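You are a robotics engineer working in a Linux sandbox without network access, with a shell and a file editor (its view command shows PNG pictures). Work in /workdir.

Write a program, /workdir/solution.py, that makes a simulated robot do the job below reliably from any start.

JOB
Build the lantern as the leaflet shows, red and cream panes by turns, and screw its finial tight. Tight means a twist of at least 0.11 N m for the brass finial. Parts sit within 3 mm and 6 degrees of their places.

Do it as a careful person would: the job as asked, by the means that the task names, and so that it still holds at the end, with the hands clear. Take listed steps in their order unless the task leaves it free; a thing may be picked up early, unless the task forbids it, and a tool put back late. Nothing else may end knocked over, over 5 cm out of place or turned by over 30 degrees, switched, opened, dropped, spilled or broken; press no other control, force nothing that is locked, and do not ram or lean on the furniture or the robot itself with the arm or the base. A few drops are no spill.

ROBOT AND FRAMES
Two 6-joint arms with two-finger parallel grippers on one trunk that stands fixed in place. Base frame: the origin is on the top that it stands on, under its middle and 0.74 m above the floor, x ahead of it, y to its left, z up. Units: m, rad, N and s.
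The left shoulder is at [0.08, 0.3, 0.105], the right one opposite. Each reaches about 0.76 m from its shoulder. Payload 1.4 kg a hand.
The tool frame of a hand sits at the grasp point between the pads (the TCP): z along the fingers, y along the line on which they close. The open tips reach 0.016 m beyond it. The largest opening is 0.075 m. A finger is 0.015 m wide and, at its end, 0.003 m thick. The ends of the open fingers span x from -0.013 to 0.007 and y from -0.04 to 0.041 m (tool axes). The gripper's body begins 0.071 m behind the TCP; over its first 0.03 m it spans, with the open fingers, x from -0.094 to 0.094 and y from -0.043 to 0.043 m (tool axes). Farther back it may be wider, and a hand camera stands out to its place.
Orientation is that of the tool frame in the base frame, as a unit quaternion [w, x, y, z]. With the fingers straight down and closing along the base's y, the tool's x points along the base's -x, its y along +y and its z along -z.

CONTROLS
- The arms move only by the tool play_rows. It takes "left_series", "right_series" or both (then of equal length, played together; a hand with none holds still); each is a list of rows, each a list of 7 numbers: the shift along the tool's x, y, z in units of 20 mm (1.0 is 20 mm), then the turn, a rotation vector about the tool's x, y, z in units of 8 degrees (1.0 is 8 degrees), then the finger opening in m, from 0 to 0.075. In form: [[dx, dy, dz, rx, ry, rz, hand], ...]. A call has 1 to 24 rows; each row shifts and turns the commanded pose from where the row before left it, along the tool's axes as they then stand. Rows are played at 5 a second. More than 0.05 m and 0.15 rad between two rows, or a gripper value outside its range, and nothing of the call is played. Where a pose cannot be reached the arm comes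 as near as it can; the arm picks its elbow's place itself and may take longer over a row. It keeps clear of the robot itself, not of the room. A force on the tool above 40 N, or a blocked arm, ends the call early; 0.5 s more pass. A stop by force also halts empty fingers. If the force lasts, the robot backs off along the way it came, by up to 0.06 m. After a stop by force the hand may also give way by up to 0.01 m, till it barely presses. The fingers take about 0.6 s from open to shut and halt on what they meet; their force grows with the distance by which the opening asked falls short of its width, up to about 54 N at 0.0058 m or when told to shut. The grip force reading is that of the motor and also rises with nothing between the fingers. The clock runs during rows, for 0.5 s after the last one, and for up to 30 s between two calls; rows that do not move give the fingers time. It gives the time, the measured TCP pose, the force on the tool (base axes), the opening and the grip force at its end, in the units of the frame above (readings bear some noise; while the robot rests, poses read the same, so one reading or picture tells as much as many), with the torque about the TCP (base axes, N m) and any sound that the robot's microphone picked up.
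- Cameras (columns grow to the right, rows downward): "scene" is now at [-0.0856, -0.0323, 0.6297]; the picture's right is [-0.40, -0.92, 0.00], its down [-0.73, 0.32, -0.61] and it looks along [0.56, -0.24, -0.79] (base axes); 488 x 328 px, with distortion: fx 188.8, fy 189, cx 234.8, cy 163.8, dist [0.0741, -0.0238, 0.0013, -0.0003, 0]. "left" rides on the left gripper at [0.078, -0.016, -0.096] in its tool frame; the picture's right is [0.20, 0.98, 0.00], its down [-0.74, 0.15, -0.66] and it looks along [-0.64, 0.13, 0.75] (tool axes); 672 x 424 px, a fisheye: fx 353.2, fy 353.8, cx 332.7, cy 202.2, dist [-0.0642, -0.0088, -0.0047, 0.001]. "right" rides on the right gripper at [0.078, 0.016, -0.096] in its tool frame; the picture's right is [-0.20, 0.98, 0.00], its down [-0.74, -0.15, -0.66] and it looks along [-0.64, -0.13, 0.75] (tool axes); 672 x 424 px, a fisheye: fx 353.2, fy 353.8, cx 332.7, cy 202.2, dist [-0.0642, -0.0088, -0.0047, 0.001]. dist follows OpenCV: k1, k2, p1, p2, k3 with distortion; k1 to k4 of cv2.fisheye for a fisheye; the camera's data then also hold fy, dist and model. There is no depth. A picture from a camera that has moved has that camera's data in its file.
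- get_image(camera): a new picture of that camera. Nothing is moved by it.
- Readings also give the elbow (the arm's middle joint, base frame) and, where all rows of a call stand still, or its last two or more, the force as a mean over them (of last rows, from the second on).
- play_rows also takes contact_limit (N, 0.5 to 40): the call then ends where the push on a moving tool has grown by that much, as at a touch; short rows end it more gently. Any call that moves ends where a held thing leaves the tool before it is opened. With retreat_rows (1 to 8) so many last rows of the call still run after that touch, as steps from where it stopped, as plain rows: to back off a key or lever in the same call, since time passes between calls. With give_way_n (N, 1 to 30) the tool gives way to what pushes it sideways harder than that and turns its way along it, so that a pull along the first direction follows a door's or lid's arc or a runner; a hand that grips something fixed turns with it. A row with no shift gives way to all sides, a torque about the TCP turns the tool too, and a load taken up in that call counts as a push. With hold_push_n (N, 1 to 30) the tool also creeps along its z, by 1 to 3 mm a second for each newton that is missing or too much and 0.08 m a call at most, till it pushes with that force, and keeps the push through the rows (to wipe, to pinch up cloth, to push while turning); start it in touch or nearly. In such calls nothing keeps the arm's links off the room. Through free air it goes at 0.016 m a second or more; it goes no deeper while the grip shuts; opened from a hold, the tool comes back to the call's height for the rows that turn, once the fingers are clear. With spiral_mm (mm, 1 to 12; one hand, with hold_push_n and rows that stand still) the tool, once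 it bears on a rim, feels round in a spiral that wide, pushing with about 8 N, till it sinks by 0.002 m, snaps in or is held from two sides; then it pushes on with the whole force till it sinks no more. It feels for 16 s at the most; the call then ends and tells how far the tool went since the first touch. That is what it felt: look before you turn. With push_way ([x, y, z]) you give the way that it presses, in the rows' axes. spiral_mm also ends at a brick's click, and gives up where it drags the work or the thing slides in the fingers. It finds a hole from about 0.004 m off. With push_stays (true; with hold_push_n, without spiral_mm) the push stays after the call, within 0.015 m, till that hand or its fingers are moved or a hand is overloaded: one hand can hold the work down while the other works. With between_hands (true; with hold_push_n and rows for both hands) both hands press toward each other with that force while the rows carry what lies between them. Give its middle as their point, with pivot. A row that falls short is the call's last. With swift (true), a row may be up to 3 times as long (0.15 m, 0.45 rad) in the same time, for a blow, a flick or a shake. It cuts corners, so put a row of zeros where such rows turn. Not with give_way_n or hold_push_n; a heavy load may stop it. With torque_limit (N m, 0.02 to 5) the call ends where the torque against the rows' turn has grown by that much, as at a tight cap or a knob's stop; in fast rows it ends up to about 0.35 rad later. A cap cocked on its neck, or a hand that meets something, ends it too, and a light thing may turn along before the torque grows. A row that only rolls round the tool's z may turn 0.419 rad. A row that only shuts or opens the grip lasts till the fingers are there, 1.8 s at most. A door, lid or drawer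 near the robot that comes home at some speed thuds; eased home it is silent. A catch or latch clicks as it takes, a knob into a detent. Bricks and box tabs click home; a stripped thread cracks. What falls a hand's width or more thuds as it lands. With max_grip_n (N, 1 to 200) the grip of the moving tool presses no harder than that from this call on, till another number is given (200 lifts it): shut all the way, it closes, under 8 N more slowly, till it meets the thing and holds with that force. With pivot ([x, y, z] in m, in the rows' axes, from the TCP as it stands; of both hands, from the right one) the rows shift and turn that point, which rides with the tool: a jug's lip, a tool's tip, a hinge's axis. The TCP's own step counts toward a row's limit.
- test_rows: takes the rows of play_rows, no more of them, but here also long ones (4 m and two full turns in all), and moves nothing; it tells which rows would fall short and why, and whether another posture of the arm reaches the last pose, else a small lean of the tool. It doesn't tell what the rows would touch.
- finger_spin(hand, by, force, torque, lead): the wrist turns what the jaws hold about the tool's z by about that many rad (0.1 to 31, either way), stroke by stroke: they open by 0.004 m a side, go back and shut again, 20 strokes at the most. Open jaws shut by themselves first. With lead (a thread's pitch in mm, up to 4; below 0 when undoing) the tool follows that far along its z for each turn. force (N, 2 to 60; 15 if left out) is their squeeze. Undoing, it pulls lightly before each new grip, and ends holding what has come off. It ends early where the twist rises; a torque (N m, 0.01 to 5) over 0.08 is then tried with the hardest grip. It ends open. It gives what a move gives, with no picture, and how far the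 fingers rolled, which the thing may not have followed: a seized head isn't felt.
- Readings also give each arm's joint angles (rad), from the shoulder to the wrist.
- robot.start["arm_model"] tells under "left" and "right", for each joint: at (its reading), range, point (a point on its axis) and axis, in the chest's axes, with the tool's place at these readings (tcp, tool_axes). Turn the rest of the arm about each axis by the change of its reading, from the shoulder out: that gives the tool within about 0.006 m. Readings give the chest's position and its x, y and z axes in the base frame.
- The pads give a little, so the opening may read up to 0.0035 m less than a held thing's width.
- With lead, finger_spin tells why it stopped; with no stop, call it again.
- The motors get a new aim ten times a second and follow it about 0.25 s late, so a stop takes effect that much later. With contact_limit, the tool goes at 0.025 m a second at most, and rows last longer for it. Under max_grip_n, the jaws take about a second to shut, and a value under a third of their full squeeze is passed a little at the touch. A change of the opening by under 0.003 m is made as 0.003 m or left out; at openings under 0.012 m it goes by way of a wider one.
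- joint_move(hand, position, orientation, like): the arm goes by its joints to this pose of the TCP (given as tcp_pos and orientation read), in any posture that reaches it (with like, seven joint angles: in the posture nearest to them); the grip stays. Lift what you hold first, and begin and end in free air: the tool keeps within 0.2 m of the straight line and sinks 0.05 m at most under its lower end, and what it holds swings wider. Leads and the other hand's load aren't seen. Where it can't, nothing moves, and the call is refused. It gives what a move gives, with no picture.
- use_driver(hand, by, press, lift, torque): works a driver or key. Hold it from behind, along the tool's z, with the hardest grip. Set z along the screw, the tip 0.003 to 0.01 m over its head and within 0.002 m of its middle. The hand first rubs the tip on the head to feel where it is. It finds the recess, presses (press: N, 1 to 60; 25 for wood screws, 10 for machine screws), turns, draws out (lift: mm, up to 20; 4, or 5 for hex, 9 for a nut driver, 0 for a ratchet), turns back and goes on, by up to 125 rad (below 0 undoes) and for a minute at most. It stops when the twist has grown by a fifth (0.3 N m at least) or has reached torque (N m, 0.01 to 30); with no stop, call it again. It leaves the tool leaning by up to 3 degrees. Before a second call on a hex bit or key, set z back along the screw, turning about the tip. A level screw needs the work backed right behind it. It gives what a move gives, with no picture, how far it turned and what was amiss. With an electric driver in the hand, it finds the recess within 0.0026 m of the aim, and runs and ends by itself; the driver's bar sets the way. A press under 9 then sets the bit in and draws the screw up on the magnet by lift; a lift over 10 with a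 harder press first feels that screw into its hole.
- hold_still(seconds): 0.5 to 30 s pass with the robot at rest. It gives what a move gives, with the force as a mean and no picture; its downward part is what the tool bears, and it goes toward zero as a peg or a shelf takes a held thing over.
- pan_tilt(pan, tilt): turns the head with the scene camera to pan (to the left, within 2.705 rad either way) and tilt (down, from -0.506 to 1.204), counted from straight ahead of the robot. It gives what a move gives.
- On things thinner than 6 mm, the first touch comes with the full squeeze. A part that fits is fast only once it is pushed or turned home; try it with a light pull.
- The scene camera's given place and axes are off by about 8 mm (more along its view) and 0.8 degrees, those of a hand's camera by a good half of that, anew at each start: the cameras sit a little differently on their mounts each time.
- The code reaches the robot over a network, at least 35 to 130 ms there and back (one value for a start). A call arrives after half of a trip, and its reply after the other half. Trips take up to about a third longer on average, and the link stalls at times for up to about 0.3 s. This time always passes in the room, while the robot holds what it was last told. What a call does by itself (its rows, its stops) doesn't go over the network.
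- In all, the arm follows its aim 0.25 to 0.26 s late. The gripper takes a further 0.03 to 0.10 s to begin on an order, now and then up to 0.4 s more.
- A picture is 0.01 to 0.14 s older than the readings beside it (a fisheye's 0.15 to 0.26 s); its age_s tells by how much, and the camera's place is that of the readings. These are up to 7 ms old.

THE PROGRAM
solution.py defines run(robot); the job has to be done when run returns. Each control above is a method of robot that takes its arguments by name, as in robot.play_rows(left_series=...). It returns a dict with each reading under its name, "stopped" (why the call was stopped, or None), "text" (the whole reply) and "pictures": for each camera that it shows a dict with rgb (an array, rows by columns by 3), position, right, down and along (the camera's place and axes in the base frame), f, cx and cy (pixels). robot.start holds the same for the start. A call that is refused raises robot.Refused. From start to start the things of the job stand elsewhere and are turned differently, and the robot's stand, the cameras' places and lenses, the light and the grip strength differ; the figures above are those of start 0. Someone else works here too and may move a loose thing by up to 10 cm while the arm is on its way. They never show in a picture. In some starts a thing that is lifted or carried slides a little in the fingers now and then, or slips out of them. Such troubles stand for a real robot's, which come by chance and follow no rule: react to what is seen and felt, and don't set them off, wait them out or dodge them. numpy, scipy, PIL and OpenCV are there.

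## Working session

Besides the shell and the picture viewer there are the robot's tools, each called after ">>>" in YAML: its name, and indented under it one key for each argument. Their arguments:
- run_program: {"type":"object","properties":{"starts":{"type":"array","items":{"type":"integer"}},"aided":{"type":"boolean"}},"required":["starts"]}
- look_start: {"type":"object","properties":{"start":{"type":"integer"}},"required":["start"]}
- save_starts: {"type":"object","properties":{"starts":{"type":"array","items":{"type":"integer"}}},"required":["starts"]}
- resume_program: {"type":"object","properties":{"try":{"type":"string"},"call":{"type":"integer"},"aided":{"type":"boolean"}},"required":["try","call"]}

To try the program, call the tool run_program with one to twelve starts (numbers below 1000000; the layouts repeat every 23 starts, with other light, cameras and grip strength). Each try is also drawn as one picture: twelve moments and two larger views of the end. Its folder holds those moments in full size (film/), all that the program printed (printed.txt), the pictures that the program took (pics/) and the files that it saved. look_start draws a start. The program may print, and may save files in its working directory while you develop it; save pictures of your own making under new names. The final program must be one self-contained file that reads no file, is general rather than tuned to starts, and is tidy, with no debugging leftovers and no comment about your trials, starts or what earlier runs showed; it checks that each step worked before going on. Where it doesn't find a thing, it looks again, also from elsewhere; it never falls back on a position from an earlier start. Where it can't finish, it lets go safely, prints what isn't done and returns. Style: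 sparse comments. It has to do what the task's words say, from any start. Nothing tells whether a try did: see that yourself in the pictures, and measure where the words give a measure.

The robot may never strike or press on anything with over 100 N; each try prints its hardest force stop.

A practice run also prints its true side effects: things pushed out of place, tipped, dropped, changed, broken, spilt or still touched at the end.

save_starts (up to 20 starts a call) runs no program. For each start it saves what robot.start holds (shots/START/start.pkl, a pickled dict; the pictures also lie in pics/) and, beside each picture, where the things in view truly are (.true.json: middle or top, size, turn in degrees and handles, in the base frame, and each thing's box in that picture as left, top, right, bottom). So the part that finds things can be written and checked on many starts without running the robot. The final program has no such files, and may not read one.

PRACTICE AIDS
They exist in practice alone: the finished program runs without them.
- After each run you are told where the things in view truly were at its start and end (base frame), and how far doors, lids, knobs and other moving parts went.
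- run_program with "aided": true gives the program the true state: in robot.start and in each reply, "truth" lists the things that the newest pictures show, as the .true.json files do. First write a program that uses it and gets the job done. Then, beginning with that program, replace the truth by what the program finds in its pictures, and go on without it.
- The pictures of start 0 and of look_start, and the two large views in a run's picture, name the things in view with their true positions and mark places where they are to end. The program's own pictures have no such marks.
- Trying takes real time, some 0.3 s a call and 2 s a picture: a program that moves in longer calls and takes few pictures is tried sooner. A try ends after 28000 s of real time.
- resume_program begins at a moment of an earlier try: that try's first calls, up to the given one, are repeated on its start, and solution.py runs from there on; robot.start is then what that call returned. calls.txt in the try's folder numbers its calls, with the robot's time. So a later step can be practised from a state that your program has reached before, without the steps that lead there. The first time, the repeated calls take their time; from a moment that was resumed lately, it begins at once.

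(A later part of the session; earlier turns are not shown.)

```bash
cd /workdir; cat src/g_work.py src/h_hand.py
```

```text
# ---------------------------------------------------------------- the workplace

class Part:
    """A loose part with its pose, or one that sits on a host."""

    def __init__(self, name, model, t=None, host=None):
        self.name, self.model = name, model
        self.leave(t, host)

    def leave(self, t, host=None):
        self.place, self.host, self.astray = t, host, False

    @property
    def pose(self):
        return placed(self.place, self.host)

    def solids(self):
        return [moved_solid(s, self.pose) for s in self.model.solids]


class Lost(Trouble):
    """A part is not where it was."""

    def __init__(self, part):
        super().__init__(f"the {part.name} is not where it was")
        part.astray = True


def placed(t, host):
    return t if host is None else host.pose @ t


def level(t):
    return flat(t[0, 3], t[1, 3], heading(t[:3, 0]))


def found(t, name):
    if t is None:
        raise Trouble(f"the {name} is not to be seen")
    return t


def reaching(side, radius, around, z, yaw=0, tilt=0, out=0):
    """A tool pose by its radius and bearing from the shoulder; angles in degrees."""
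    p = shoulder(side) * [1, 1, 0] + bearing(around * DEG) * radius + z * Z
    return pose(p, rot(bearing((around - 90) * DEG) * out * DEG) @ hand_axes((around + yaw) * DEG, tilt * DEG))


SURVEY = ([(0.15, a, 0.195, 0, 14) for a in (-50, -15, 20, 55)]
          + [(0.25, a, 0.205, -80, 0, 15) for a in (55, 20, -15)] + [(0.25, a, 0.205, 80, 0, 15) for a in (-15, -50, -85)]
          + [(0.36, a, 0.205, 80, 0, 20) for a in (-50, -20, 15)])
ROUGH = np.r_[[6 * MM] * 3, [1.2 * DEG] * 3]
WIDE = (8, 6, 5, 4, 3, 2, 2, 1.5)


class Workplace:
    """Knows where everything is, and moves a hand among it."""

    def __init__(self, robot):
        self.arm, self.other = Arm(robot, "right"), Arm(robot, "left")
        self.base, self.roof = Part("base", BASE), Part("roof", ROOF)
        self.candle, self.finial = Part("candle", CANDLE), Part("finial", FINIAL)
        self.rack, self.post_rack = Part("pane rack", PANE_RACK), Part("post rack", POST_RACK)
        self.parts, self.posts, self.panes, self.fixed = [], [], [], []
        self.held = self.in_hand = None
        self.offsets = itertools.cycle((0, 12, -12, 6, -6))

    def known(self, *without):
        """The parts that are thought to be where they were last seen."""
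        return [p for p in self.parts if p not in without and self.held not in (p, p.host or p)
                and (p is self.base or not p.astray or self.held is not None)]

    def solids(self, *without):
        return self.fixed + self.other.bulk() + [s for p in self.known(*without) for s in p.solids()]

    def built(self):
        return [p for p in self.parts if self.base in (p, p.host)]

    def racked(self):
        return [p for p in self.panes if p.host is self.rack and p is not self.held]

    def lantern(self):
        """A model of the base with what is built on it."""
        m = Model().include(BASE, np.eye(4))
        for part in self.parts:
            if part.host is self.base and part.name in ("post", "roof"):
                m.include(part.model, part.place)
            elif part.host is self.base:
                m.solids += [moved_solid(s, part.place) for s in part.model.solids]
        return m

    def covers(self, pic, *without):
        """The solids that may hide something in a picture."""
        carried = self.held is not None and self.held not in without
        return self.solids(*without) + ([moved_solid(s, pic.tool @ self.in_hand) for s in self.held.model.solids]
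                                        if carried else [])

    def room(self, *without, opening=None):
        load = None if self.held is None else moved_balls(self.held.model.balls, self.in_hand)
        return Room(self.arm, self.solids(*without), load, opening)

    def way_to(self, tool):
        room, (goal, spare) = self.room(), self.arm.motors(tool)
        return spare > -0.005 and (room.route(self.arm.q, goal, 0.018 + self.arm.doubt) or room.route(self.arm.q, goal, 0.009))

    def travel(self, tool):
        path = self.way_to(tool)
        if not path:
            raise Trouble("no free way for the hand")
        if not self.arm.follow([q for q in path for _ in range(2)][:-1]):
            self.arm.play([])
            self.check_grip()
            raise Trouble("the hand was stopped on its way")

    def check_grip(self):
        if self.held is not None and self.arm.width < 0.002:
            part, self.held, self.arm.load = self.held, None, 0.0
            part.leave(self.arm.tool @ self.in_hand)
            raise Lost(part)

    def open_to(self, opening):
        """Sets the empty fingers, once nothing stands in their way."""
        rooms = [self.room(opening=o) for o in np.linspace(self.arm.opening, opening, 4)]
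        for _ in range(5):
            if min(room.clearance(self.arm.q) for room in rooms) < min(0.005, rooms[0].clearance(self.arm.q)) - MM:
                self.arm.slide(eased(self.arm, shifted(self.arm.tool, Z * 0.015)), rest=0)
        self.arm.opening = opening

    def viewpoints(self, point, count, distances, without):
        """Free tool poses that show a point from different sides."""
        room, others, options, chosen = self.room(), self.solids(*without), [], []
        for t in views_of(self.arm, point, distances):
            q, spare = self.arm.motors(t)
            eye = (t @ self.arm.mount())[:3, 3]
            if spare > 0.03 and room.clearance(q) > 0.02 and not hidden(point[None], eye, others, 0.004)[0]:
                options.append((t, q, unit(eye - point)))
        while options and len(chosen) < count:
            best = max(options, key=lambda o: min([length(o[2] - c[2]) for c in chosen] + [9])
                       - 0.1 * apart(o[1], self.arm.q))
            chosen.append(best)
            options = [o for o in options if length(o[2] - best[2]) > 0.15]
        return [t for t, _, _ in sorted(chosen, key=lambda c: c[1][5])]

    def pictures_of(self, point, count, distances=(0.16, 0.2), without=()):
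        pics = []
        for t in self.viewpoints(point, count, distances, without):
            self.travel(t)
            pics.append(self.arm.picture())
        return pics

    def rise(self):
        """Takes both hands up from where they start, and the left one aside."""
        for arm in (self.other, self.arm):
            p = arm.tool[:3, 3]
            around = bearing_from(arm.side, p) / DEG
            arm.slide(reaching(arm.side, radius_from(arm.side, p) - 0.02, around, 0.165, 0, 8), rest=0)
            aside = 40 if arm.side == "left" else around
            arm.follow([arm.motors(reaching(arm.side, 0.24, aside, 0.225, 0, 19))[0]], rest=0)

    def look_round(self):
        """Pictures of the whole table from above, each time from other places."""
        pics, offset = [], next(self.offsets)
        for radius, around, *rest in SURVEY:
            tool = eased(self.arm, reaching("right", radius, around + offset, *rest))
            q = self.arm.motors(tool)[0]
            if not self.fixed:
                self.arm.follow([q])
            elif self.room().clearance(q) > 0.012 and self.way_to(tool):
                self.travel(tool)
            else:
                continue
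            pics.append(self.arm.picture(18 if self.arm.doubt else 6))
            if self.held is not None:
                blind_out(pics[-1], moved_balls(self.held.model.balls, pics[-1].tool @ self.in_hand))
        return pics

    def sightings(self, pics, part, others=()):
        fits = [(p, fit(p, part.model, part.pose, ROUGH, WIDE, others)) for p in pics]
        return [(p, f) for p, f in fits if f.seen > 120 and f.match > 0.55]

    def survey(self):
        """Finds all parts, and learns the arm's errors from how base and roof look from different sides."""
        arm, pics = self.arm, self.look_round()
        gains = TABLE_COLOUR / table_colour(pics)
        arm.gains = arm.gains * gains
        for pic in pics:
            pic.balance(gains)
        fingers = camera_on_hand("right", pics[:6])
        if fingers:
            arm.errors[MOUNT] = gap(CAMERA["right"], fingers[0])

        def adjust(*sightings):
            found(sightings[0] or None, "base")
            places = calibrate(arm, [seen for seen in sightings if seen], fingers)
            for part, t in zip((self.base, self.roof), places):
                part.leave(t)
            for p in pics:
                arm.place(p)

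        for pic in pics:
            arm.place(pic, 8)
        base, loose = self.base, [self.roof, self.candle, self.finial]
        adjust([(p, f) for p in pics for f in [spot_base(p)] if f])
        adjust(self.sightings(pics, base))
        table = TableMap(pics)
        self.list_racks(table, [base])
        for part in loose:
            part.leave(found(self.seek(part, table), part.name))
            self.parts.append(part)
        pics += self.pictures_of(apply(base.pose, 0.025 * Z), 5, (0.19,), [base])
        if fit(pics[-1], BASE, base.pose, ROUGH, WIDE, self.solids(base)).match < 0.35:
            raise Lost(base)
        for _ in range(2):
            adjust(*(self.sightings(pics, p, self.solids(p)) for p in (base, self.roof)))
        self.list_racks(TableMap(pics), [base] + loose)

    def list_racks(self, table, loose):
        posts, panes = level(found(find_post_rack(table), "post rack")), level(found(find_pane_rack(table), "pane rack"))
        self.post_rack.leave(posts)
        self.rack.leave(panes)
        self.posts = sorted((Part("post", POST, posts @ t) for t in POST_PLACES), key=lambda p: p.pose[:2, 3] @ (0.3, 1))
        self.panes = sorted((Part("pane", RED, t, self.rack) for t in PANE_PLACES), key=lambda p: p.pose[0, 3])
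        self.parts = loose + self.posts + self.panes
        self.fixed = [moved_solid(POST_RACK.solids[-1], posts), moved_solid(PANE_RACK.solids[-1], panes),
                      box_solid((0, -1, -0.1), (0.3, 1, 0.5), pose(X * (self.panes[-1].pose[0, 3] + 0.062), rot(Y * 15 * DEG))),
                      box_solid((0.12, posts[1, 3] + 0.1, 0), (1, 1, 0.07)),
                      box_solid((-0.075, -0.045, 0), (0.015, 0.045, 0.7))]
        reds = np.array([redness(table.pics, p.pose, self.solids(p)) for p in self.panes])
        if np.isnan(reds).any() or np.sort(reds)[3] - np.sort(reds)[2] < 0.15:
            raise Trouble("red and cream panes can't be told apart")
        for k in np.argsort(reds)[:3]:
            self.panes[k].model = CREAM

    def seek(self, part, table):
        """Searches the table for a part."""
        near = [p for p in (self.base, self.roof) if p is not part and p is not self.held and p in self.parts]
        if part is self.base:
            taken = [(p.pose[:3, 3], 0.14) for p in near if p.host is None]
            t = find_hexagon(table, self.lantern(), self.solids(*self.built()), taken)
            return t if t is None else same_turn(t, part.pose)
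        others = self.solids(part)
        if part is self.roof:
            return find_hexagon(table, ROOF, others, [(self.base.pose[:3, 3], 0.14)])
        if part is self.candle:
            return find_candle(table, others, [])
        if part is self.finial:
            return find_finial(table, others, [(self.base.pose[:3, 3], 0.09)])
        return None

    def scour(self, part, pics):
        """Finds a part that has fallen or been knocked over, and looks at it from close by."""
        model, others, before = part.model, self.solids(part), part.pose
        known = [moved_balls(p.model.balls, p.pose) for p in self.known(part)]
        fits, tried = [refine(pics, model, t, others) for t in [before] + strays(pics, model, known, before[:3, 3])], []
        for match, t in sorted(fits, key=lambda f: -f[0]):
            middle = apply(t, model.middle)
            if match > 0.4 and len(tried) < 3 and all(length(middle - p) > 0.01 for p in tried):
                tried.append(middle)
                part.leave(t)
                match, t = refine(pics + self.pictures_of(middle, 4, without=[part]), model, t, others)
                if match > 0.56:
                    return t if part.name in ("pane", "roof") else t @ flat(0, 0, heading(-t[2]))
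        part.leave(before)
        raise Lost(part)

    def locate(self, part, table):
        """Looks for a part where it was, and then all over the table."""
        model, own = (self.lantern(), self.built()) if part is self.base else (part.model, [part])
        t = best_of([confirm(table.pics, model, [part.pose], ROUGH / 3, self.solids(*own), 20)], 1.0, 0.5)
        if t is not None and (part.host is not None or part.name not in ("post", "pane")):
            return part.leave(t if part.host is None else part.place, part.host)
        t = self.seek(part, table)
        part.leave(self.scour(part, table.pics) if t is None and part is not self.base else found(t, part.name))


# ---------------------------------------------------------------- picking and placing

def spin(a):
    return flat(0, 0, a * DEG)


def hold(height, tilt, back=0.0, yaw=0.0):
    """A tool pose in a part's axes; angles in degrees."""
    return spin(yaw) @ pose((-back, 0, height), hand_axes(0, tilt * DEG))


def pane_hold(height, tilt):
    """Beyond a tilt of 15 degrees the camera no longer sees the pane's foot."""
    return hold(height, tilt, 0.016 - tilt * 0.0005, 90)


def tip_hold(height, tilt, reach):
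    """A hold on a lying part, in which the fingertips come so far beyond its middle."""
    tips = 0.016 * abs(np.sin(tilt * DEG)) + 0.006 * abs(np.cos(tilt * DEG))
    return hold(height, tilt, np.sign(tilt) * (tips - reach))


def tip_holds(model, heights, reaches):
    """Those at all angles in which the part stays clear of the palm."""
    tilts = (-130, -116, -103, -90, -76, -62, -50, -35, -20, 20, 35, 45, 56, 64, 76, 90, 103, 116, 124)
    holds = [(abs(t) / 30 - 150 * r + 15 * (heights[0] - h), tip_hold(h, t, r)) for h in heights for r in reaches for t in tilts]
    return [(cost, g) for cost, g in holds if moved_balls(model.balls, inv(g))[:, 2].min() > -0.048]


# How a part is gripped and seated. holds are (cost, tool pose) choices, turns the motions that leave the part the same,
# depth how far it goes into its seat, and play how far off it may land there, across the fingers and along them.
Grasp = collections.namedtuple("Grasp", "holds turns width opening force depth play spread weight", defaults=[0.0])

ROUND = [spin(a) for a in range(0, 360, 15)]
GRASPS = {
    "base": Grasp([(abs(t - 4) / 20, hold(0.0378, t)) for t in (-4, 4, 12)], ROUND,
                  0.0462, 0.062, 40, 0.012, None, ON_TABLE, 5.0),
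    "candle": Grasp([(abs(t - 8) / 20, hold(0.04, t)) for t in (-8, 0, 8, 16, 24)], ROUND,
                    0.038, 0.06, 20, 0.009, (1.2 * MM, 1.2 * MM), ON_TABLE),
    "post": Grasp([(abs(t - 10) / 20 + 250 * (h - 0.133), hold(h, t)) for t in range(2, 27, 4) for h in (0.133, 0.143)],
                  ROUND, 0.0126, 0.032, 45, 0.012, (1.6 * MM, 1.6 * MM), np.r_[3 * MM, 3 * MM, MM, DEG, DEG, DEG]),
    "pane": Grasp([(abs(t - 10) / 20 + 1.2 * (t > 15) + 60 * (h - 0.114), pane_hold(h, t))
                   for t in (0, 5, 10, 15, 20, 25) for h in (0.114, 0.122)], ROUND[::12],
                  0.005, 0.032, 50, 0.013, (0.6 * MM, 1.1 * MM), np.r_[3 * MM, 3 * MM, MM, 0.3 * DEG, 2 * DEG, 1.5 * DEG]),
    "roof": Grasp([(abs(t - 20) / 20, hold(0.056, t, 0, yaw)) for t in (14, 20, 26, 32) for yaw in (0, 15, 30, 45)],
                  ROUND[::4], 0.0296, 0.05, 50, 0.012, (1.5 * MM, 1.5 * MM), ON_TABLE, 2.0),
    "finial": Grasp([(abs(t - 52) / 20, hold(0.017, t, 0.008)) for t in (34, 40, 46, 52, 58, 64)], ROUND,
                    0.0248, 0.048, 30, 0.0035, (0.9 * MM, 0.9 * MM), ON_ITS_SIDE),
}

# Grasps that only serve to put a part down another way.
FALLEN = np.r_[3 * MM, 3 * MM, 0.7 * MM, 0.3 * DEG, 0.3 * DEG, 2 * DEG]
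MAKESHIFTS = {name: [GRASPS[name]._replace(**change) for change in changes] for name, changes in {
    "candle": [dict(holds=tip_holds(CANDLE, [0.035], [0.008]), spread=ON_ITS_SIDE)],
    "post": [dict(holds=tip_holds(POST, [0.118, 0.09], [0.004, 0.01]), spread=FALLEN,
                  turns=ROUND + [t @ upended(POST) for t in ROUND])],
    "pane": [dict(holds=[(10 * (0.11 - h), hold(h, t, 0.004, 90)) for t in (10, 20) for h in (0.106, 0.096, 0.086)]),
             dict(holds=tip_holds(RED, [0.12, 0.09, 0.05, 0.012], [0.0005, 0.007]), width=PANE[1], opening=0.066, force=20, spread=FALLEN)],
    "finial": [dict(holds=[(0, hold(0.014, 90, 0.008) @ spin(roll)) for roll in (0, 180)])],
}.items()}


def squeezed(in_hand, flat_sided):
    """A part's pose in the tool's axes, once the pads have centred it."""
    side, z = in_hand[:3, np.abs(in_hand[1, :2]).argmax()], in_hand[:3, 2]
    t = turned(in_hand, swing(side, Y * np.sign(side[1])) if flat_sided else swing(z, z * [1, 0, 1]), np.zeros(3))
    return shifted(t, -Y * t[1, 3])


def between_pads(in_hand, wobble):
    """The covariance of a held part's pose; it slides and turns mostly in the pads' plane."""
    root = spread_at(np.eye(4), [1.5 * MM, 0.6 * MM, 1.5 * MM, wobble, DEG, wobble], in_hand)
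    return root @ root.T


class Search:
    """Where a seat may lie from where it was seen, given the taps that missed it."""
    STEP = 0.2 * MM

    def __init__(self, play):
        steps = np.arange(-30, 31) * self.STEP
        self.grid, self.play = np.stack(np.meshgrid(steps, steps, indexing="ij"), -1), np.array(play)
        far = ((self.grid / [0.7 * MM, 1.2 * MM]) ** 2).sum(-1)
        self.odds, self.taps = np.exp(-far / 2) + 0.05 * np.exp(-far / 12), 0

    def hits(self, at):
        return 0.85 * np.exp(-0.7 * (((self.grid - at) / self.play) ** 2).sum(-1) ** 2)

    def missed(self, at):
        self.odds *= 1 - self.hits(at)
        self.taps += 1

    def best(self):
        merit = cv2.filter2D(self.odds, -1, self.hits(0.0), borderType=cv2.BORDER_CONSTANT)
        return self.grid[np.unravel_index(merit.argmax(), merit.shape)]


def way_out(arm, tool):
    return [eased(arm, shifted(tool, Z * h)) for h in (0.012, 0.024, 0.036)]


def strain(room, tools):
    """How near tool poses come to the arm's limits and to other things; infinite where they fail."""
    solved = [room.arm.motors(t) for t in tools]
    spare = min(s for _, s in solved)
    if spare < 0.005:
        return np.inf
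    clear = min(room.clearance(q) for q, _ in solved)
    if clear < 0.0015:
        return np.inf
    q = solved[0][0]
    return (max(0.0, 0.05 / spare - 0.5) + max(0.0, 0.008 / clear - 0.7) + 0.1 * abs(q[5])
            + 2 * max(0.0, 62 * DEG - q[2]))


def easiest(options, strain_of):
    """Of (cost, option) pairs, the least sum of cost and strain, and its option."""
    best = (np.inf, None)
    for cost, option in sorted(options, key=lambda o: o[0]):
        if cost >= best[0]:
            break
        best = min(best, (cost + strain_of(option), option), key=lambda b: b[0])
    return best


class Reach:
    """How hard it is for the hand to hold a part with one grasp."""

    def __init__(self, arm, solids, grasp):
        self.arm, self.grasp = arm, grasp
        self.open, self.shut = (Room(arm, solids, None, opening) for opening in (grasp.opening, grasp.width))

    def effort(self, tool):
        """The strain of coming to the part with open fingers, and of lifting it out of its fit with shut ones."""
        near = strain(self.open, [tool, shifted(tool, Z * (self.grasp.depth + 0.005))])
        return near if np.isinf(near) else near + 0.5 * (strain(self.open, way_out(self.arm, tool)) + strain(self.shut, [tool]))

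    def turn(self, t, g):
        """The least effort of a hold on the part at a pose, and the turn of the part that gives it."""
        return easiest([(0, s) for s in self.grasp.turns], lambda s: self.effort(t @ s @ g))

    def holds_at(self, t):
        """The (cost, hold) choices that work at a pose."""
        holds = [(cost + self.turn(t, g)[0], g) for cost, g in self.grasp.holds]
        return [(cost, g) for cost, g in holds if cost < np.inf]

    def hold(self, start, target):
        """The easiest tool pose, in the part's axes, that takes it from one pose to another; or None."""
        def both_ends(g):
            cost = self.turn(start, g)[0]
            return cost if np.isinf(cost) else cost + self.turn(target, g)[0]

        g = easiest(self.grasp.holds, both_ends)[1]
        return g if g is None else self.turn(start, g)[1] @ g
```

```bash
cd /workdir; cat src/i_build.py
```

```text
NEARBY = np.r_[2 * MM, 2 * MM, 1.2 * MM, 0.3 * DEG, 0.3 * DEG, 0.6 * DEG]
SWAY = np.r_[2 * MM, 2 * MM, MM, 0.4 * DEG, 0.4 * DEG, 1.5 * DEG]
ORIGIN = np.zeros(3)


class Hand(Workplace):
    """Takes parts and seats them."""

    def __init__(self, robot):
        super().__init__(robot)
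        self.grasp, self.planned_hold, self.unsure = None, None, False

    def reach(self, part, grasp=None):
        return Reach(self.arm, self.solids(part), grasp or GRASPS[part.name])

    def best_hold(self, part, target):
        g = self.reach(part).hold(part.pose, target)
        if g is None:
            raise Trouble(f"the hand can't get at the {part.name}")
        return g

    def see(self, part, spread):
        """Looks at a part once more, or at the rack or the lantern that it sits in."""
        pic = self.arm.picture()
        if part.host in (self.base, self.rack):
            return self.see_host(part.host, pic)
        if spread is FALLEN:
            root = spread_at(pose(apply(part.pose, part.model.middle)), FALLEN, part.pose)
            spread = root @ root.T
        f = fit(pic, part.model, part.pose, spread, WIDE, self.covers(pic, part))
        if f.match < 0.3:
            raise Lost(part)
        part.leave(f.pose)

    def see_rack(self, pic):
        model = make_pane_rack([(p.model, p.place) for p in self.racked()])
        f = fit(pic, model, level(self.rack.pose), NEARBY, WIDE, self.covers(pic, *self.racked()))
        if f.seen > 40 and f.match > 0.3:
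            self.rack.leave(f.pose)

    def see_lantern(self, pic):
        f = fit(pic, self.lantern(), level(self.base.pose), NEARBY, WIDE, self.covers(pic, *self.built()))
        if f.seen > 40 and f.match < 0.32:
            raise Lost(self.base)
        if f.seen > 40:
            self.base.leave(f.pose)

    def see_roof(self, pic):
        f = fit(pic, ROOF, self.roof.pose, SWAY, WIDE, self.covers(pic, *self.built()))
        if f.seen < 40 or f.match < 0.32:
            raise Lost(self.roof)
        self.roof.leave(inv(self.base.pose) @ f.pose, self.base)

    def see_host(self, host, pic):
        if host is not None:
            {self.roof: self.see_roof, self.base: self.see_lantern, self.rack: self.see_rack}[host](pic)

    def see_held(self, pic, least=0.0):
        """Finds how the part lies in the fingers, and how far it has slid; less than least doesn't count."""
        part, pic = self.held, between_fingers(pic)
        t = pic.tool @ self.in_hand
        others = self.solids() + [s for p in self.parts if p.host is part for s in p.solids()]
        for twin in self.posts if part.name == "post" else ():
            if twin is not part:
                blind_out(pic, moved_balls(POST.balls, twin.pose), 2)
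        f = fit(pic, part.model, t, between_pads(self.in_hand, 0.03 * DEG), WIDE, others)
        f = fit(pic, part.model, t, between_pads(self.in_hand, 0.2 * DEG), (1.5, 1.5), others, f.pose)
        far = hunt(pic, part.model, t, pic.tool, SLID, others, 1000)
        f = far if far.match > f.match + 0.08 else f
        slid = length(gap(t, f.pose)[:3]) if f.seen > 20 and f.match > 0.3 else 0.0
        if slid > least:
            self.in_hand = inv(pic.tool) @ f.pose
        return slid

    def approach(self, part, g, grasp):
        """Brings the open fingers round a part."""
        arm, self.grasp = self.arm, grasp
        self.open_to(grasp.opening)
        self.travel(way_out(arm, part.pose @ g)[-1])
        self.see(part, grasp.spread)
        arm.sync()
        way_in = way_out(arm, part.pose @ g)[1::-1] + [shifted(part.pose @ g, Z * 0.001)]
        if not arm.follow([arm.motors(t)[0] for t in way_in], pace=0.25, rest=0):
            raise Lost(part)
        arm.steer(ORIGIN, (part.pose @ g)[:3, 3], [MM, 1.2 * MM, 1.5 * MM])

    def take(self, part, g, grasp):
        arm = self.arm
        self.approach(part, g, grasp)
        arm.play([], rest=2)
        self.see(part, grasp.spread)
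        if grasp.spread is FALLEN:
            arm.lower(ORIGIN, (part.pose @ g)[2, 3] - 0.002)
        if abs(arm.grip(0, max_grip_n=grasp.force, rest=6) - grasp.width) > 0.003:
            arm.grip(grasp.opening)
            raise Lost(part)
        self.held, self.in_hand = part, squeezed(inv(arm.tool) @ part.pose, part.name == "pane")
        self.planned_hold, self.unsure = g, False
        self.lift(part.pose[:3, 2] if part.name == "post" and lean(part.pose) < 20 * DEG else Z)

    def lift(self, way):
        self.arm.load = self.grasp.weight
        self.arm.slide(shifted(self.arm.tool, way * (self.grasp.depth + 0.006)), step=0.004, pace=0.15)
        self.check_grip()
        if self.held.name != "pane":
            self.see_held(self.arm.picture())

    def free_spots(self, part, poses_at):
        """(cost, pose) choices of free places on the table; poses_at gives the part's poses at a place and bearing."""
        room, options = Room(self.arm, self.solids(part)), []
        for radius, around in itertools.product(np.arange(0.2, 0.45, 0.035), np.arange(-80, 75, 8) * DEG):
            p = shoulder("right") * [1, 1, 0] + radius * bearing(around)
            outwards = self.rack.pose[1, 3] - p[1]
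            cost = 8 * length((p - self.arm.tool[:3, 3])[:2]) + 40 * max(0.0, outwards)
            for t in poses_at(p, around) if outwards < 0.11 else ():
                clear = room.gaps(moved_balls(part.model.balls, t), table=False).min()
                if clear > 0.012:
                    options.append((cost + 150 * max(0.0, 0.035 - clear), t))
        return options

    def upright_spots(self, part):
        yaws = range(0, 180, 30) if part.name == "pane" else [0]
        return self.free_spots(part, lambda p, around: [flat(*p[:2], around + a * DEG) for a in yaws])

    def square(self):
        """Stands a pane that has slid on the table between loose fingers, and grips it anew."""
        arm, g = self.arm, self.planned_hold
        empty, spots = Room(arm, self.solids(), None, 0.011), self.upright_spots(self.held)
        spots += [(cost, t @ spin(180)) for cost, t in spots]
        t = easiest(spots, lambda t: strain(empty, [t @ g, shifted(t @ g, Z * 0.03)]))[1]
        self.travel(shifted(found(t, "free place") @ g, Z * 0.03))
        arm.sync()
        arm.slide(shifted(t @ g, Z * 0.018), step=0.004, pace=0.15, rest=0)
        arm.lower(ORIGIN, g[2, 3] - 0.004)
        self.check_grip()
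        arm.relax()
        t, seen = level(arm.tool @ self.in_hand), False
        for _ in range(5):
            tool = t @ (g if seen else spin(0 if g[1, 2] > 0 else 180) @ pane_hold(g[2, 3], 8))
            arm.grip(0.011, rest=6)
            arm.slide(tool, step=0.003, pace=0.15, rest=0)
            arm.steer(ORIGIN, tool[:3, 3], [MM, 1.2 * MM, 1.5 * MM])
            arm.grip(0, max_grip_n=self.grasp.force, rest=8)
            self.in_hand = squeezed(inv(arm.tool) @ t, True)
            self.check_grip()
            pic, t = between_fingers(arm.picture()), arm.tool @ self.in_hand
            shift = foot_shift(pic, t)
            if seen and (shift is None or abs(shift) < 0.0015):
                break
            seen = shift is not None
            t = level(t @ pose(near_edge(pic, t) * (shift if seen else 0.012)))
            self.in_hand = squeezed(inv(arm.tool) @ t, True)
        self.unsure = False
        self.lift(Z)

    def let_go(self, t, host=None):
        arm, grasp = self.arm, self.grasp
        arm.load = 0.0
        arm.relax()
        if grasp.width == PANE[0]:
            # A pane that still rocks would fall against the side of its slot.
            arm.grip(0.011, rest=40)
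        else:
            arm.grip(grasp.width + 0.004, rest=6)
        arm.grip(grasp.opening - 0.004, rest=2)
        self.held.leave(t, host)
        self.held = None
        self.lift_hand()

    def lift_hand(self):
        self.arm.follow([self.arm.motors(t)[0] for t in way_out(self.arm, self.arm.tool)], pace=0.3)

    def set_down(self, t):
        """Puts what the hand holds on the table, or a post in its rack."""
        arm = self.arm
        if self.held.name == "post" and lean(t) < 1:
            return self.put(t, None)
        self.travel(shifted(t @ inv(self.in_hand), Z * 0.018))
        if self.look(None)[1] > 0.003:
            self.travel(shifted(t @ inv(self.in_hand), Z * 0.018))
        arm.sync()
        arm.slide(shifted(t @ inv(self.in_hand), Z * 0.004), step=0.004, pace=0.15, rest=0)
        if self.held.name == "pane":
            arm.settle(shifted(t @ inv(self.in_hand), Z * 0.004))
        arm.lower(self.in_hand[:3, 3], t[2, 3] - 0.006)
        self.check_grip()
        t = arm.tool @ self.in_hand
        self.let_go(level(t) if lean(t) < 20 * DEG else t)

    def put_away(self):
        """Puts what the hand holds down, wherever its hold allows."""
        reach, g = self.reach(self.held, self.grasp), inv(self.in_hand)
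        t = easiest(self.stations(self.held), lambda t: reach.turn(t, g)[0])[1]
        self.set_down(found(t, "free place") @ reach.turn(t, g)[1])

    def over(self, seat, host, height, aside=ORIGIN):
        """The tool pose that holds the part over the mouth of its seat."""
        return shifted(placed(seat, host) @ inv(self.in_hand), Z * (self.grasp.depth + height) + aside)

    def look(self, host):
        """Looks at the host and at the held part; gives how far that has slid, where one picture tells."""
        self.check_grip()
        pic = self.arm.picture()
        if self.held is not self.roof:
            self.see_host(host, pic)
        return pic, 0.0 if self.held.name == "pane" else self.see_held(pic, 1.5 * MM)

    def bring(self, seat, host):
        """Carries the part to just before its seat; gives the seat, turned as the hand likes it."""
        part = self.held
        for _ in range(3):
            if part.name == "pane" and self.unsure:
                self.square()
            turn = self.reach(part, self.grasp).turn(placed(seat, host), inv(self.in_hand))[1]
            if turn is None:
                if host is not None:
                    self.put_away()
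                raise Trouble(f"the {part.name} lies awry in the fingers")
            turned_seat, aside = seat @ turn, 0.008 * Z
            if host is self.base and (part.name == "pane" or part.name == "post" and len(self.racked()) < 6):
                aside = 0.032 * unit(host.pose[:3, :3] @ seat[:3, 3] * [1, 1, 0]) + 0.002 * Z
            self.travel(eased(self.arm, self.over(turned_seat, host, 0.005, aside)))
            pic, slid = self.look(host)
            self.unsure = part.name == "pane" and pane_has_slid(between_fingers(pic), pic.tool @ self.in_hand)
            if slid < 0.003 and not self.unsure:
                break
        return turned_seat

    def tap(self, seat, host, search):
        """Taps the part on its seat a few times, each at the likeliest place; true once it has sunk in."""
        arm, part, grasp = self.arm, self.held, self.grasp
        across = unit(self.over(seat, host, 0)[:3, 1] * [1, 1, 0])
        axes = np.array([across, np.cross(Z, across)])

        def rim():
            return placed(seat, host)[:3, 3] + Z * grasp.depth

        def foot():
            return apply(arm.tool, self.in_hand[:3, 3]) - rim()

        def aim(aside):
            goal = rim() + aside + 0.0035 * arm.arc(rim())
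            return arm.steer(self.in_hand[:3, 3], goal, np.r_[search.play / 2, 1.6 * MM])

        arm.sync()
        for count in range(5):
            aside = search.best() @ axes
            arm.slide(self.over(seat, host, 0.004 if count else 0.006, aside), pace=0.15, rest=0)
            if part is self.roof:
                arm.settle(self.over(seat, host, 0.0035, aside))
            if count == 0:
                aim(aside)
                arm.play([], rest=2)
                if self.look(host)[1] > 0.004:
                    return False
            self.check_grip()
            if not aim(aside) and length(foot()[:2] - aside[:2]) > 0.002:
                return False
            here = foot()
            if arm.lower(self.in_hand[:3, 3], rim()[2] - min(0.005, 0.6 * grasp.depth)) and length(foot()[:2]) < 0.007:
                self.check_grip()
                if part is self.finial:
                    return True
                arm.slide(self.over(seat, host, -0.001 - grasp.depth, foot() * [1, 1, 0]), step=0.002, pace=0.08, rest=0)
                arm.lower(self.in_hand[:3, 3], rim()[2] - grasp.depth - 0.003)
                if foot()[2] < -0.55 * grasp.depth:
                    return True
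                arm.slide(self.over(seat, host, 0.002, foot() * [1, 1, 0]), step=0.002, pace=0.15, rest=0)
            elif foot()[2] > 0.0025 and part.name == "pane":
                return False
            search.missed(axes @ (here - arm.arc(rim()) * here[2]))
        return False

    def put(self, seat, host):
        """Brings what the hand holds into its seat on a host."""
        arm, part, grip = self.arm, self.held, None
        for _ in range(7):
            turned_seat = self.bring(seat, host)
            again = self.in_hand is grip
            if not again:
                grip, search = self.in_hand, Search(self.grasp.play)
            before, sunk, self.unsure = arm.tool, False, True
            try:
                sunk = self.tap(turned_seat, host, search)
                self.unsure = again or search.taps < 5
            finally:
                if not sunk:
                    arm.slide(shifted(arm.tool, Z * 0.003), pace=0.15, rest=0)
                    arm.slide(before, pace=0.15, rest=0)
            if sunk:
                self.check_grip()
                self.let_go(turned_seat, host)
                return self.see_host(host, arm.picture())
        raise Trouble(f"the {part.name} doesn't go in")

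    def stations(self, part):
        """(cost, pose) choices of where a part may be put down."""
        if part.name == "post":
            holes = [self.post_rack.pose @ t for t in POST_PLACES]
            spots = [(0, t) for t in holes if all(length(gap(t, p.pose)[:3]) > 0.012 for p in self.known(part))]
        else:
            spots = self.upright_spots(part)
        if part in (self.base, self.roof):
            return spots + [(0, level(part.pose))] * (part.pose[2, 3] < 0.01)
        return spots + [(cost + 3, t) for cost, t in self.free_spots(
            part, lambda p, around: [lying(part.model, p, around + a * DEG) for a in (-80, 80)])]

    def restand(self, part, target):
        """Puts a part down so that the hand can take it as it needs to, or at least so that it lies more handily."""
        @functools.lru_cache(None)
        def onward(k):
            t = stations[k][1]
            cost = easiest(holds, lambda g: usual.turn(t, g)[0])[0]
            if lean(t) < 1 or cost < np.inf:
                return cost
            return 8 + reaches[-1].turn(t, tip_hold(2 * part.model.middle[2] - 0.012, 56, 0.0))[0]

        def strain_of(choice):
            reach, g, k = choice
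            cost = reach.turn(stations[k][1], g)[0]
            return cost if np.isinf(cost) else cost + onward(k)

        usual, stations = self.reach(part), self.stations(part)
        holds = usual.holds_at(target)
        reaches = [self.reach(part, grasp) for grasp in MAKESHIFTS.get(part.name, ())]
        picks = sorted(((cost, reach, g) for reach in reaches for cost, g in reach.holds_at(part.pose)), key=lambda p: p[0])
        choice = holds and easiest([(cost + more, (reach, g, k)) for cost, reach, g in picks[:10]
                                    for k, (more, _) in enumerate(stations)], strain_of)[1]
        if not choice:
            raise Trouble(f"the hand can't get at the {part.name}")
        reach, g, k = choice
        part.leave(part.place @ reach.turn(part.pose, g)[1], part.host)
        self.take(part, g, reach.grasp)
        self.set_down(stations[k][1] @ reach.turn(stations[k][1], g)[1])

    def fetch(self, part, target):
        """Takes a part so that it can be brought to a target."""
        for _ in range(2):
            if self.reach(part).hold(part.pose, target) is None:
                self.restand(part, target)
        self.take(part, self.best_hold(part, target), GRASPS[part.name])


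class Builder(Hand):
    def handy_place(self):
        """A free place for the base at which the hand reaches all its seats with ease."""
        now, options = level(self.base.pose), []
        room = Room(self.arm, self.solids(self.base, self.candle))
        for radius, around in itertools.product(np.arange(0.23, 0.305, 0.01), np.arange(-40, 50, 2) * DEG):
            t = same_turn(flat(*(shoulder("right") + radius * bearing(around))[:2], around), now)
            clear = room.gaps(moved_balls(BASE.balls, t), table=False).min()
            options.append((abs(radius - 0.27) + 0.1 * length(gap(now, t)[:3]) + 3 * max(0.0, 0.03 - clear)
                            + max(0.0, 0.22 - length(gap(t, self.roof.pose)[:2])), t))
        return min(options, key=lambda o: o[0])[1]

    def draw_base_near(self):
        target = self.handy_place()
        d = gap(level(self.base.pose), target)
        if self.held is None and (length(d[:3]) > 0.015 or abs(d[5]) > 6 * DEG):
            self.fetch(self.base, target)
        if self.held is self.base:
            self.set_down(target)
            self.see(self.base, ON_TABLE)

    def install(self, part, seat):
        target = self.base.pose @ seat
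        if part is self.roof and self.held is None:
            g = self.best_hold(part, target)
            self.open_to(OPEN)
            self.travel(shifted(target @ self.reach(part).turn(target, g)[1] @ g, Z * 0.016))
            self.see_lantern(self.arm.picture())
        if self.held is None:
            self.fetch(part, target)
        self.put(seat, self.base)

    def next_of(self, parts, seat):
        """One that can be taken as it stands comes first, since that leaves more room round one that has fallen."""
        loose = [p for p in parts if p.host is not self.base]
        if self.held in loose:
            return self.held
        if self.held is not None:
            self.put_away()
        handy = (p for p in loose if self.reach(p).hold(p.pose, self.base.pose @ seat) is not None)
        return next(handy, max(loose, key=lambda p: lean(p.pose) > 20 * DEG))

    def fill(self, parts, seats):
        """Puts those of some like parts that are still loose into the seats that are still empty, far ones first."""
        for seat in sorted(seats, key=lambda t: -radius_from("right", (self.base.pose @ t)[:3, 3])):
            if not any(p.host is self.base and length(gap(p.place, seat)[:3]) < 0.01 for p in parts):
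                self.install(self.next_of(parts, seat), seat)

    def check_posts(self, pics):
        """Posts that have been knocked count as loose again; true if all still stand."""
        for post in self.posts:
            t = knocked(pics, post.pose, self.solids(post)) if post.host is self.base else None
            if t is not None:
                match, fitted = refine(pics, POST, t, self.solids(post))
                post.leave(fitted if match > 0.45 else t)
                post.astray = match <= 0.45
        return all(post.host is self.base for post in self.posts)

    def slants(self):
        """How far each pane leans in its slot, as seen from above the others."""
        angles, votes, pics = np.arange(-5, 5.1, 0.25) * DEG, {pane: [] for pane in self.panes}, []
        self.open_to(GRASPS["pane"].opening)
        above = [way_out(self.arm, pane.pose @ self.best_hold(pane, pane.pose))[-1] for pane in self.panes]
        for tool in sorted(above, key=lambda t: self.arm.motors(t)[0][5]):
            self.travel(tool)
            pic = self.arm.picture()
            self.see_lantern(pic)
            pics.append(pic)
            for pane in self.panes:
                poses = [pane.pose @ pose(r=rot(Y * a)) for a in angles]
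                scores = sweep(pic, pane.model, poses, 1.5, self.solids(pane), tag=SILK)
                if scores.max() > 0.55 and length((tool - pane.pose)[:2, 3]) > 0.03:
                    votes[pane].append(angles[scores.argmax()])
        if not self.check_posts(pics):
            raise Trouble("a post has been knocked")
        for pane in self.panes:
            if not votes[pane]:
                raise Lost(pane)
        return [np.median(votes[pane]) for pane in self.panes]

    def straighten_panes(self):
        for _ in range(8):
            leaning = [pane for pane, slant in zip(self.panes, self.slants()) if abs(slant) > 1.4 * DEG]
            if not leaning:
                return
            for pane in leaning:
                self.approach(pane, self.best_hold(pane, pane.pose), GRASPS["pane"])
                self.arm.grip(0, max_grip_n=10, rest=8)
                self.held = pane
                self.let_go(pane.place, self.base)

    def check_roof(self):
        self.see_roof(self.arm.picture())
        if self.roof.place[2, 3] > ROOF_Z + 0.0028 or lean(self.roof.place) > 1.6 * DEG:
            self.roof.leave(self.roof.pose)
            raise Trouble("the roof doesn't sit flat")

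    def build_frame(self):
        if self.roof.host is None and self.held is None and self.roof.pose[2, 3] > 0.1:
            self.fetch(self.roof, self.roof.pose)
            self.put_away()
        if self.held is not None and self.grasp is not GRASPS[self.held.name]:
            self.put_away()
        self.fill([self.candle], [pose(Z * FLOOR)])
        if not any(p.host is self.base for p in self.posts) and self.held in (None, self.base):
            self.draw_base_near()
        self.fill(self.posts, [socket_place(k) for k in range(6)])
        for model, first in ((RED, 0), (CREAM, 1)):
            self.fill([p for p in self.panes if p.model is model], [slot_place(k) for k in range(first, 6, 2)])
        if self.roof.host is None:
            if self.held is None:
                self.straighten_panes()
            self.fill([self.roof], [pose(Z * ROOF_Z)])
            self.check_roof()
```

```bash
cd /workdir; cat src/j_finial.py src/k_job.py src/z_run.py; cat tools/build.sh
```

```text
# ---------------------------------------------------------------- the finial

EAVE = BASE_R * np.cos(30 * DEG)
UNKNOWN_ARM = np.r_[[18 * MM] * 3, [4 * DEG] * 3]
PINCHES = [spin(side) @ pose((EAVE + 0.008, 0, 0.015), hand_axes(np.pi, 90 * DEG)) @ spin(roll)
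           for side in range(30, 360, 60) for roll in (-90, 90)]
WAY_TO_PINCH = ((0.11, 0.02), (0.08, 0.02), (0.03, 0.0))
TURNING = hold(0.02, 44, 0.005)
THREAD, TIGHT = 0.0065, 0.21


def backed(tool, back, aside=0.0):
    return tool @ pose((aside, 0, -back))


class Fitter(Builder):
    def __init__(self, robot):
        super().__init__(robot)
        self.steadied = self.tight = False
        self.pinches_tried = itertools.count()

    @contextlib.contextmanager
    def left_hand(self):
        self.arm, self.other = self.other, self.arm
        try:
            yield self.arm
        finally:
            self.arm, self.other = self.other, self.arm

    def steady_roof(self):
        """The frame sways, so the left hand holds the roof by its eave while the finial is turned."""
        self.open_to(OPEN)
        self.travel(reaching("right", 0.25, bearing_from("right", self.base.pose[:3, 3]) / DEG - 55, 0.2, 0, 15))
        with self.left_hand() as arm:
            pinch = self.choose_pinch()
            self.learn_left_arm(pinch)
            self.open_to(0.024)
            arm.sync()
            for back in (0.02, 0.0, -0.003):
                arm.slide(backed(pinch, back), step=0.004, pace=0.15, rest=0)
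                arm.settle(backed(pinch, back))
                arm.play([], rest=2)
                f = fit(arm.picture(), self.lantern(), self.base.pose, NEARBY, WIDE)
                arm.origin = self.base.pose @ inv(f.pose) @ arm.origin
                if back > 0:
                    continue
                self.steadied = 0.002 < arm.grip(0, max_grip_n=50, rest=6) < 0.008
                if self.steadied:
                    return
                arm.grip(0.024)
        raise Trouble("the left hand gets no hold of the roof")

    def choose_pinch(self):
        """The hold on the eave that leaves the left hand the most room; another one after each failure."""
        room = Room(self.arm, self.solids(*self.built()), None, OPEN)

        def space(pinch):
            solved = [self.arm.motors(backed(pinch, *step)) for step in ((0, 0), *WAY_TO_PINCH)]
            return min(min(0.2 * spare, room.clearance(q)) for q, spare in solved)

        pinches = sorted((self.roof.pose @ g for g in PINCHES), key=space, reverse=True)
        pinches = [t for t in pinches if space(t) > 0.008]
        if not pinches:
            raise Trouble("the left hand can't get at the roof")
        return pinches[next(self.pinches_tried) % len(pinches)]

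    def learn_left_arm(self, pinch):
        """Learns the left arm's errors from how the lantern looks on the way to it."""
        arm = self.arm
        arm.grip(OPEN)
        pics, seen = [arm.picture(18)], []
        for back, aside in WAY_TO_PINCH:
            self.travel(backed(pinch, back, aside))
            pic = arm.picture(10)
            f = hunt(pic, self.lantern(), self.base.pose, pic.pose, UNKNOWN_ARM / (3 if seen else 1))
            if f.seen < 120 or f.match < 0.36:
                raise Lost(self.base)
            pics, seen = pics + [pic], seen + [(pic, f)]
            place, = calibrate(arm, [seen], camera_on_hand("left", pics))
            arm.origin = level(self.base.pose) @ inv(place) @ arm.origin

    def withdraw_left(self):
        with self.left_hand() as arm:
            if self.steadied:
                arm.relax()
                arm.grip(0.009, rest=6)
                arm.grip(0.022, rest=2)
                self.steadied = False
            if arm.tool[2, 2] > -0.5:
                arm.slide(backed(arm.tool, 0.05), step=0.005, pace=0.2, rest=0)
                self.travel(reaching("left", 0.24, 10, 0.225, 0, 19))

    def see_finial(self):
        """How far the finial stands above the hub."""
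        pic = self.arm.picture()
        self.see_roof(pic)
        f = fit(pic, FINIAL, self.finial.pose, np.r_[0.5 * MM, 0.5 * MM, 2 * MM, [0.3 * DEG] * 3], WIDE)
        if f.match > 0.35:
            self.finial.leave(pose(Z * max(HUB_TOP, (inv(self.roof.pose) @ f.pose)[2, 3])), self.roof)
        return self.finial.place[2, 3] - HUB_TOP

    def round_finial(self, yaw):
        p = apply(self.base.pose, Z * (ROOF_Z + 0.001 + self.finial.place[2, 3]))
        return flat(p[0], p[1], bearing_from("right", p) + yaw * DEG, p[2]) @ TURNING

    def swing_to(self, yaw, **options):
        now = wrap(heading(self.arm.tool[:3, 2]) - heading(self.round_finial(0)[:3, 2])) / DEG
        yaws = np.linspace(now, yaw, 2 + int(abs(yaw - now) / 4.5))[1:]
        return self.arm.follow([self.arm.motors(self.round_finial(y))[0] for y in yaws], rest=0, **options)

    def stroke(self, start, end, pace):
        """Turns the finial by one swing of the wrist; true where the twist stops it."""
        arm = self.arm
        self.swing_to(start)
        arm.steer(ORIGIN, self.round_finial(start)[:3, 3], [MM, 1.5 * MM, 1.5 * MM])
        held = abs(arm.grip(0, max_grip_n=28, rest=5) - 2 * FINIAL_R) < 0.004
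        stopped = held and not self.swing_to(end, pace=pace, torque_limit=TIGHT) and "torque" in (arm.reply["stopped"] or "")
        arm.relax()
        arm.grip(0.042, rest=3)
        if not held:
            raise Lost(self.finial)
        return stopped

    def screw_finial(self):
        self.open_to(0.042)
        self.travel(self.round_finial(30))
        stops = 0
        for n in range(48):
            if stops or n % 4 == 0:
                self.arm.sync()
                left = self.see_finial()
            if stops and left > 0.001:
                self.stroke(-40, 52, 0.5)
                stops = 0
            stops = stops + 1 if self.stroke(54, -42, 1.0 if left > 0.0018 else 0.5) else 0
            if stops == 2:
                self.tight = True
                return self.lift_hand()
        raise Trouble("the finial doesn't come tight")

    def fit_finial(self):
        seat = pose(Z * (HUB_TOP + THREAD))
        if not self.steadied:
            self.steady_roof()
        if self.finial.host is None:
            if self.held is None:
                self.fetch(self.finial, self.roof.pose @ seat)
            self.put(seat, self.roof)
        self.screw_finial()


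# ---------------------------------------------------------------- the whole job

class Job(Fitter):
    def __init__(self, robot):
        super().__init__(robot)
        self.mishaps = (Trouble, robot.Refused, np.linalg.LinAlgError)
        self.surveyed = False

    def regain(self):
        """After a mishap, lifts the hand and looks where the loose parts are now."""
        self.arm.sync()
        with contextlib.suppress(Lost):
            self.check_grip()
        self.lift_hand()
        if not self.steadied:
            self.withdraw_left()
        if not self.surveyed:
            return
        if self.held is None:
            self.open_to(OPEN)
        table = TableMap(self.look_round())
        self.check_grip()
        if self.held is not self.base:
            self.locate(self.base, table)
            if self.roof.host is None:
                self.check_posts(table.pics)
        for part in self.parts:
            movable = part in (self.roof, self.candle, self.finial) and part.host is None
            if part is not self.held and (movable or part.astray):
                self.locate(part, table)

    def work(self):
        """Takes the job up wherever it stands."""
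        if not self.surveyed:
            self.survey()
            self.surveyed = True
        self.build_frame()
        self.fit_finial()

    def persevere(self, patience=6):
        """Works on through setbacks, until so many have come in a row with nothing gained."""
        most, setbacks = -1, 0
        while setbacks < patience:
            try:
                if setbacks:
                    self.regain()
                else:
                    self.rise()
                return self.work()
            except self.mishaps as mishap:
                print(f"Setback: {mishap}.")
                setbacks = 1 if len(self.built()) > most else setbacks + 1
                most = max(most, len(self.built()))

    def stand_down(self):
        """Puts down what is still held, and takes both hands away."""
        with contextlib.suppress(*self.mishaps):
            self.check_grip()
            if self.held is not None:
                self.put_away()
        with contextlib.suppress(*self.mishaps):
            if self.held is not None:
                self.arm.lower(ORIGIN, 0.02)
                self.let_go(self.arm.tool @ self.in_hand)
        with contextlib.suppress(*self.mishaps):
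            self.withdraw_left()
        with contextlib.suppress(*self.mishaps):
            if self.surveyed:
                self.travel(reaching("right", 0.22, bearing_from("right", self.base.pose[:3, 3]) / DEG - 60, 0.22, 0, 19))

    def report(self):
        loose = collections.Counter(p.name for p in self.parts if p.host in (None, self.rack) and p is not self.base)
        if self.tight:
            print("The lantern is built and its finial is tight.")
        elif self.surveyed:
            print("Not done:", *(f"{count} x {name} not fitted," for name, count in loose.items()), "finial not tight.")
        else:
            print("Not done: the parts were not all found, so nothing is built.")


def run(robot):
    job = Job(robot)
    job.persevere()
    job.stand_down()
    job.report()
#!/bin/bash
cd /workdir
if [ -z "$1" ]; then cat src/[a-z]_*.py > solution.py; else cat src/[a-y]_*.py dev/hooks.py "${@/#/dev/}" > solution.py; fi
python3 -m py_compile solution.py
```

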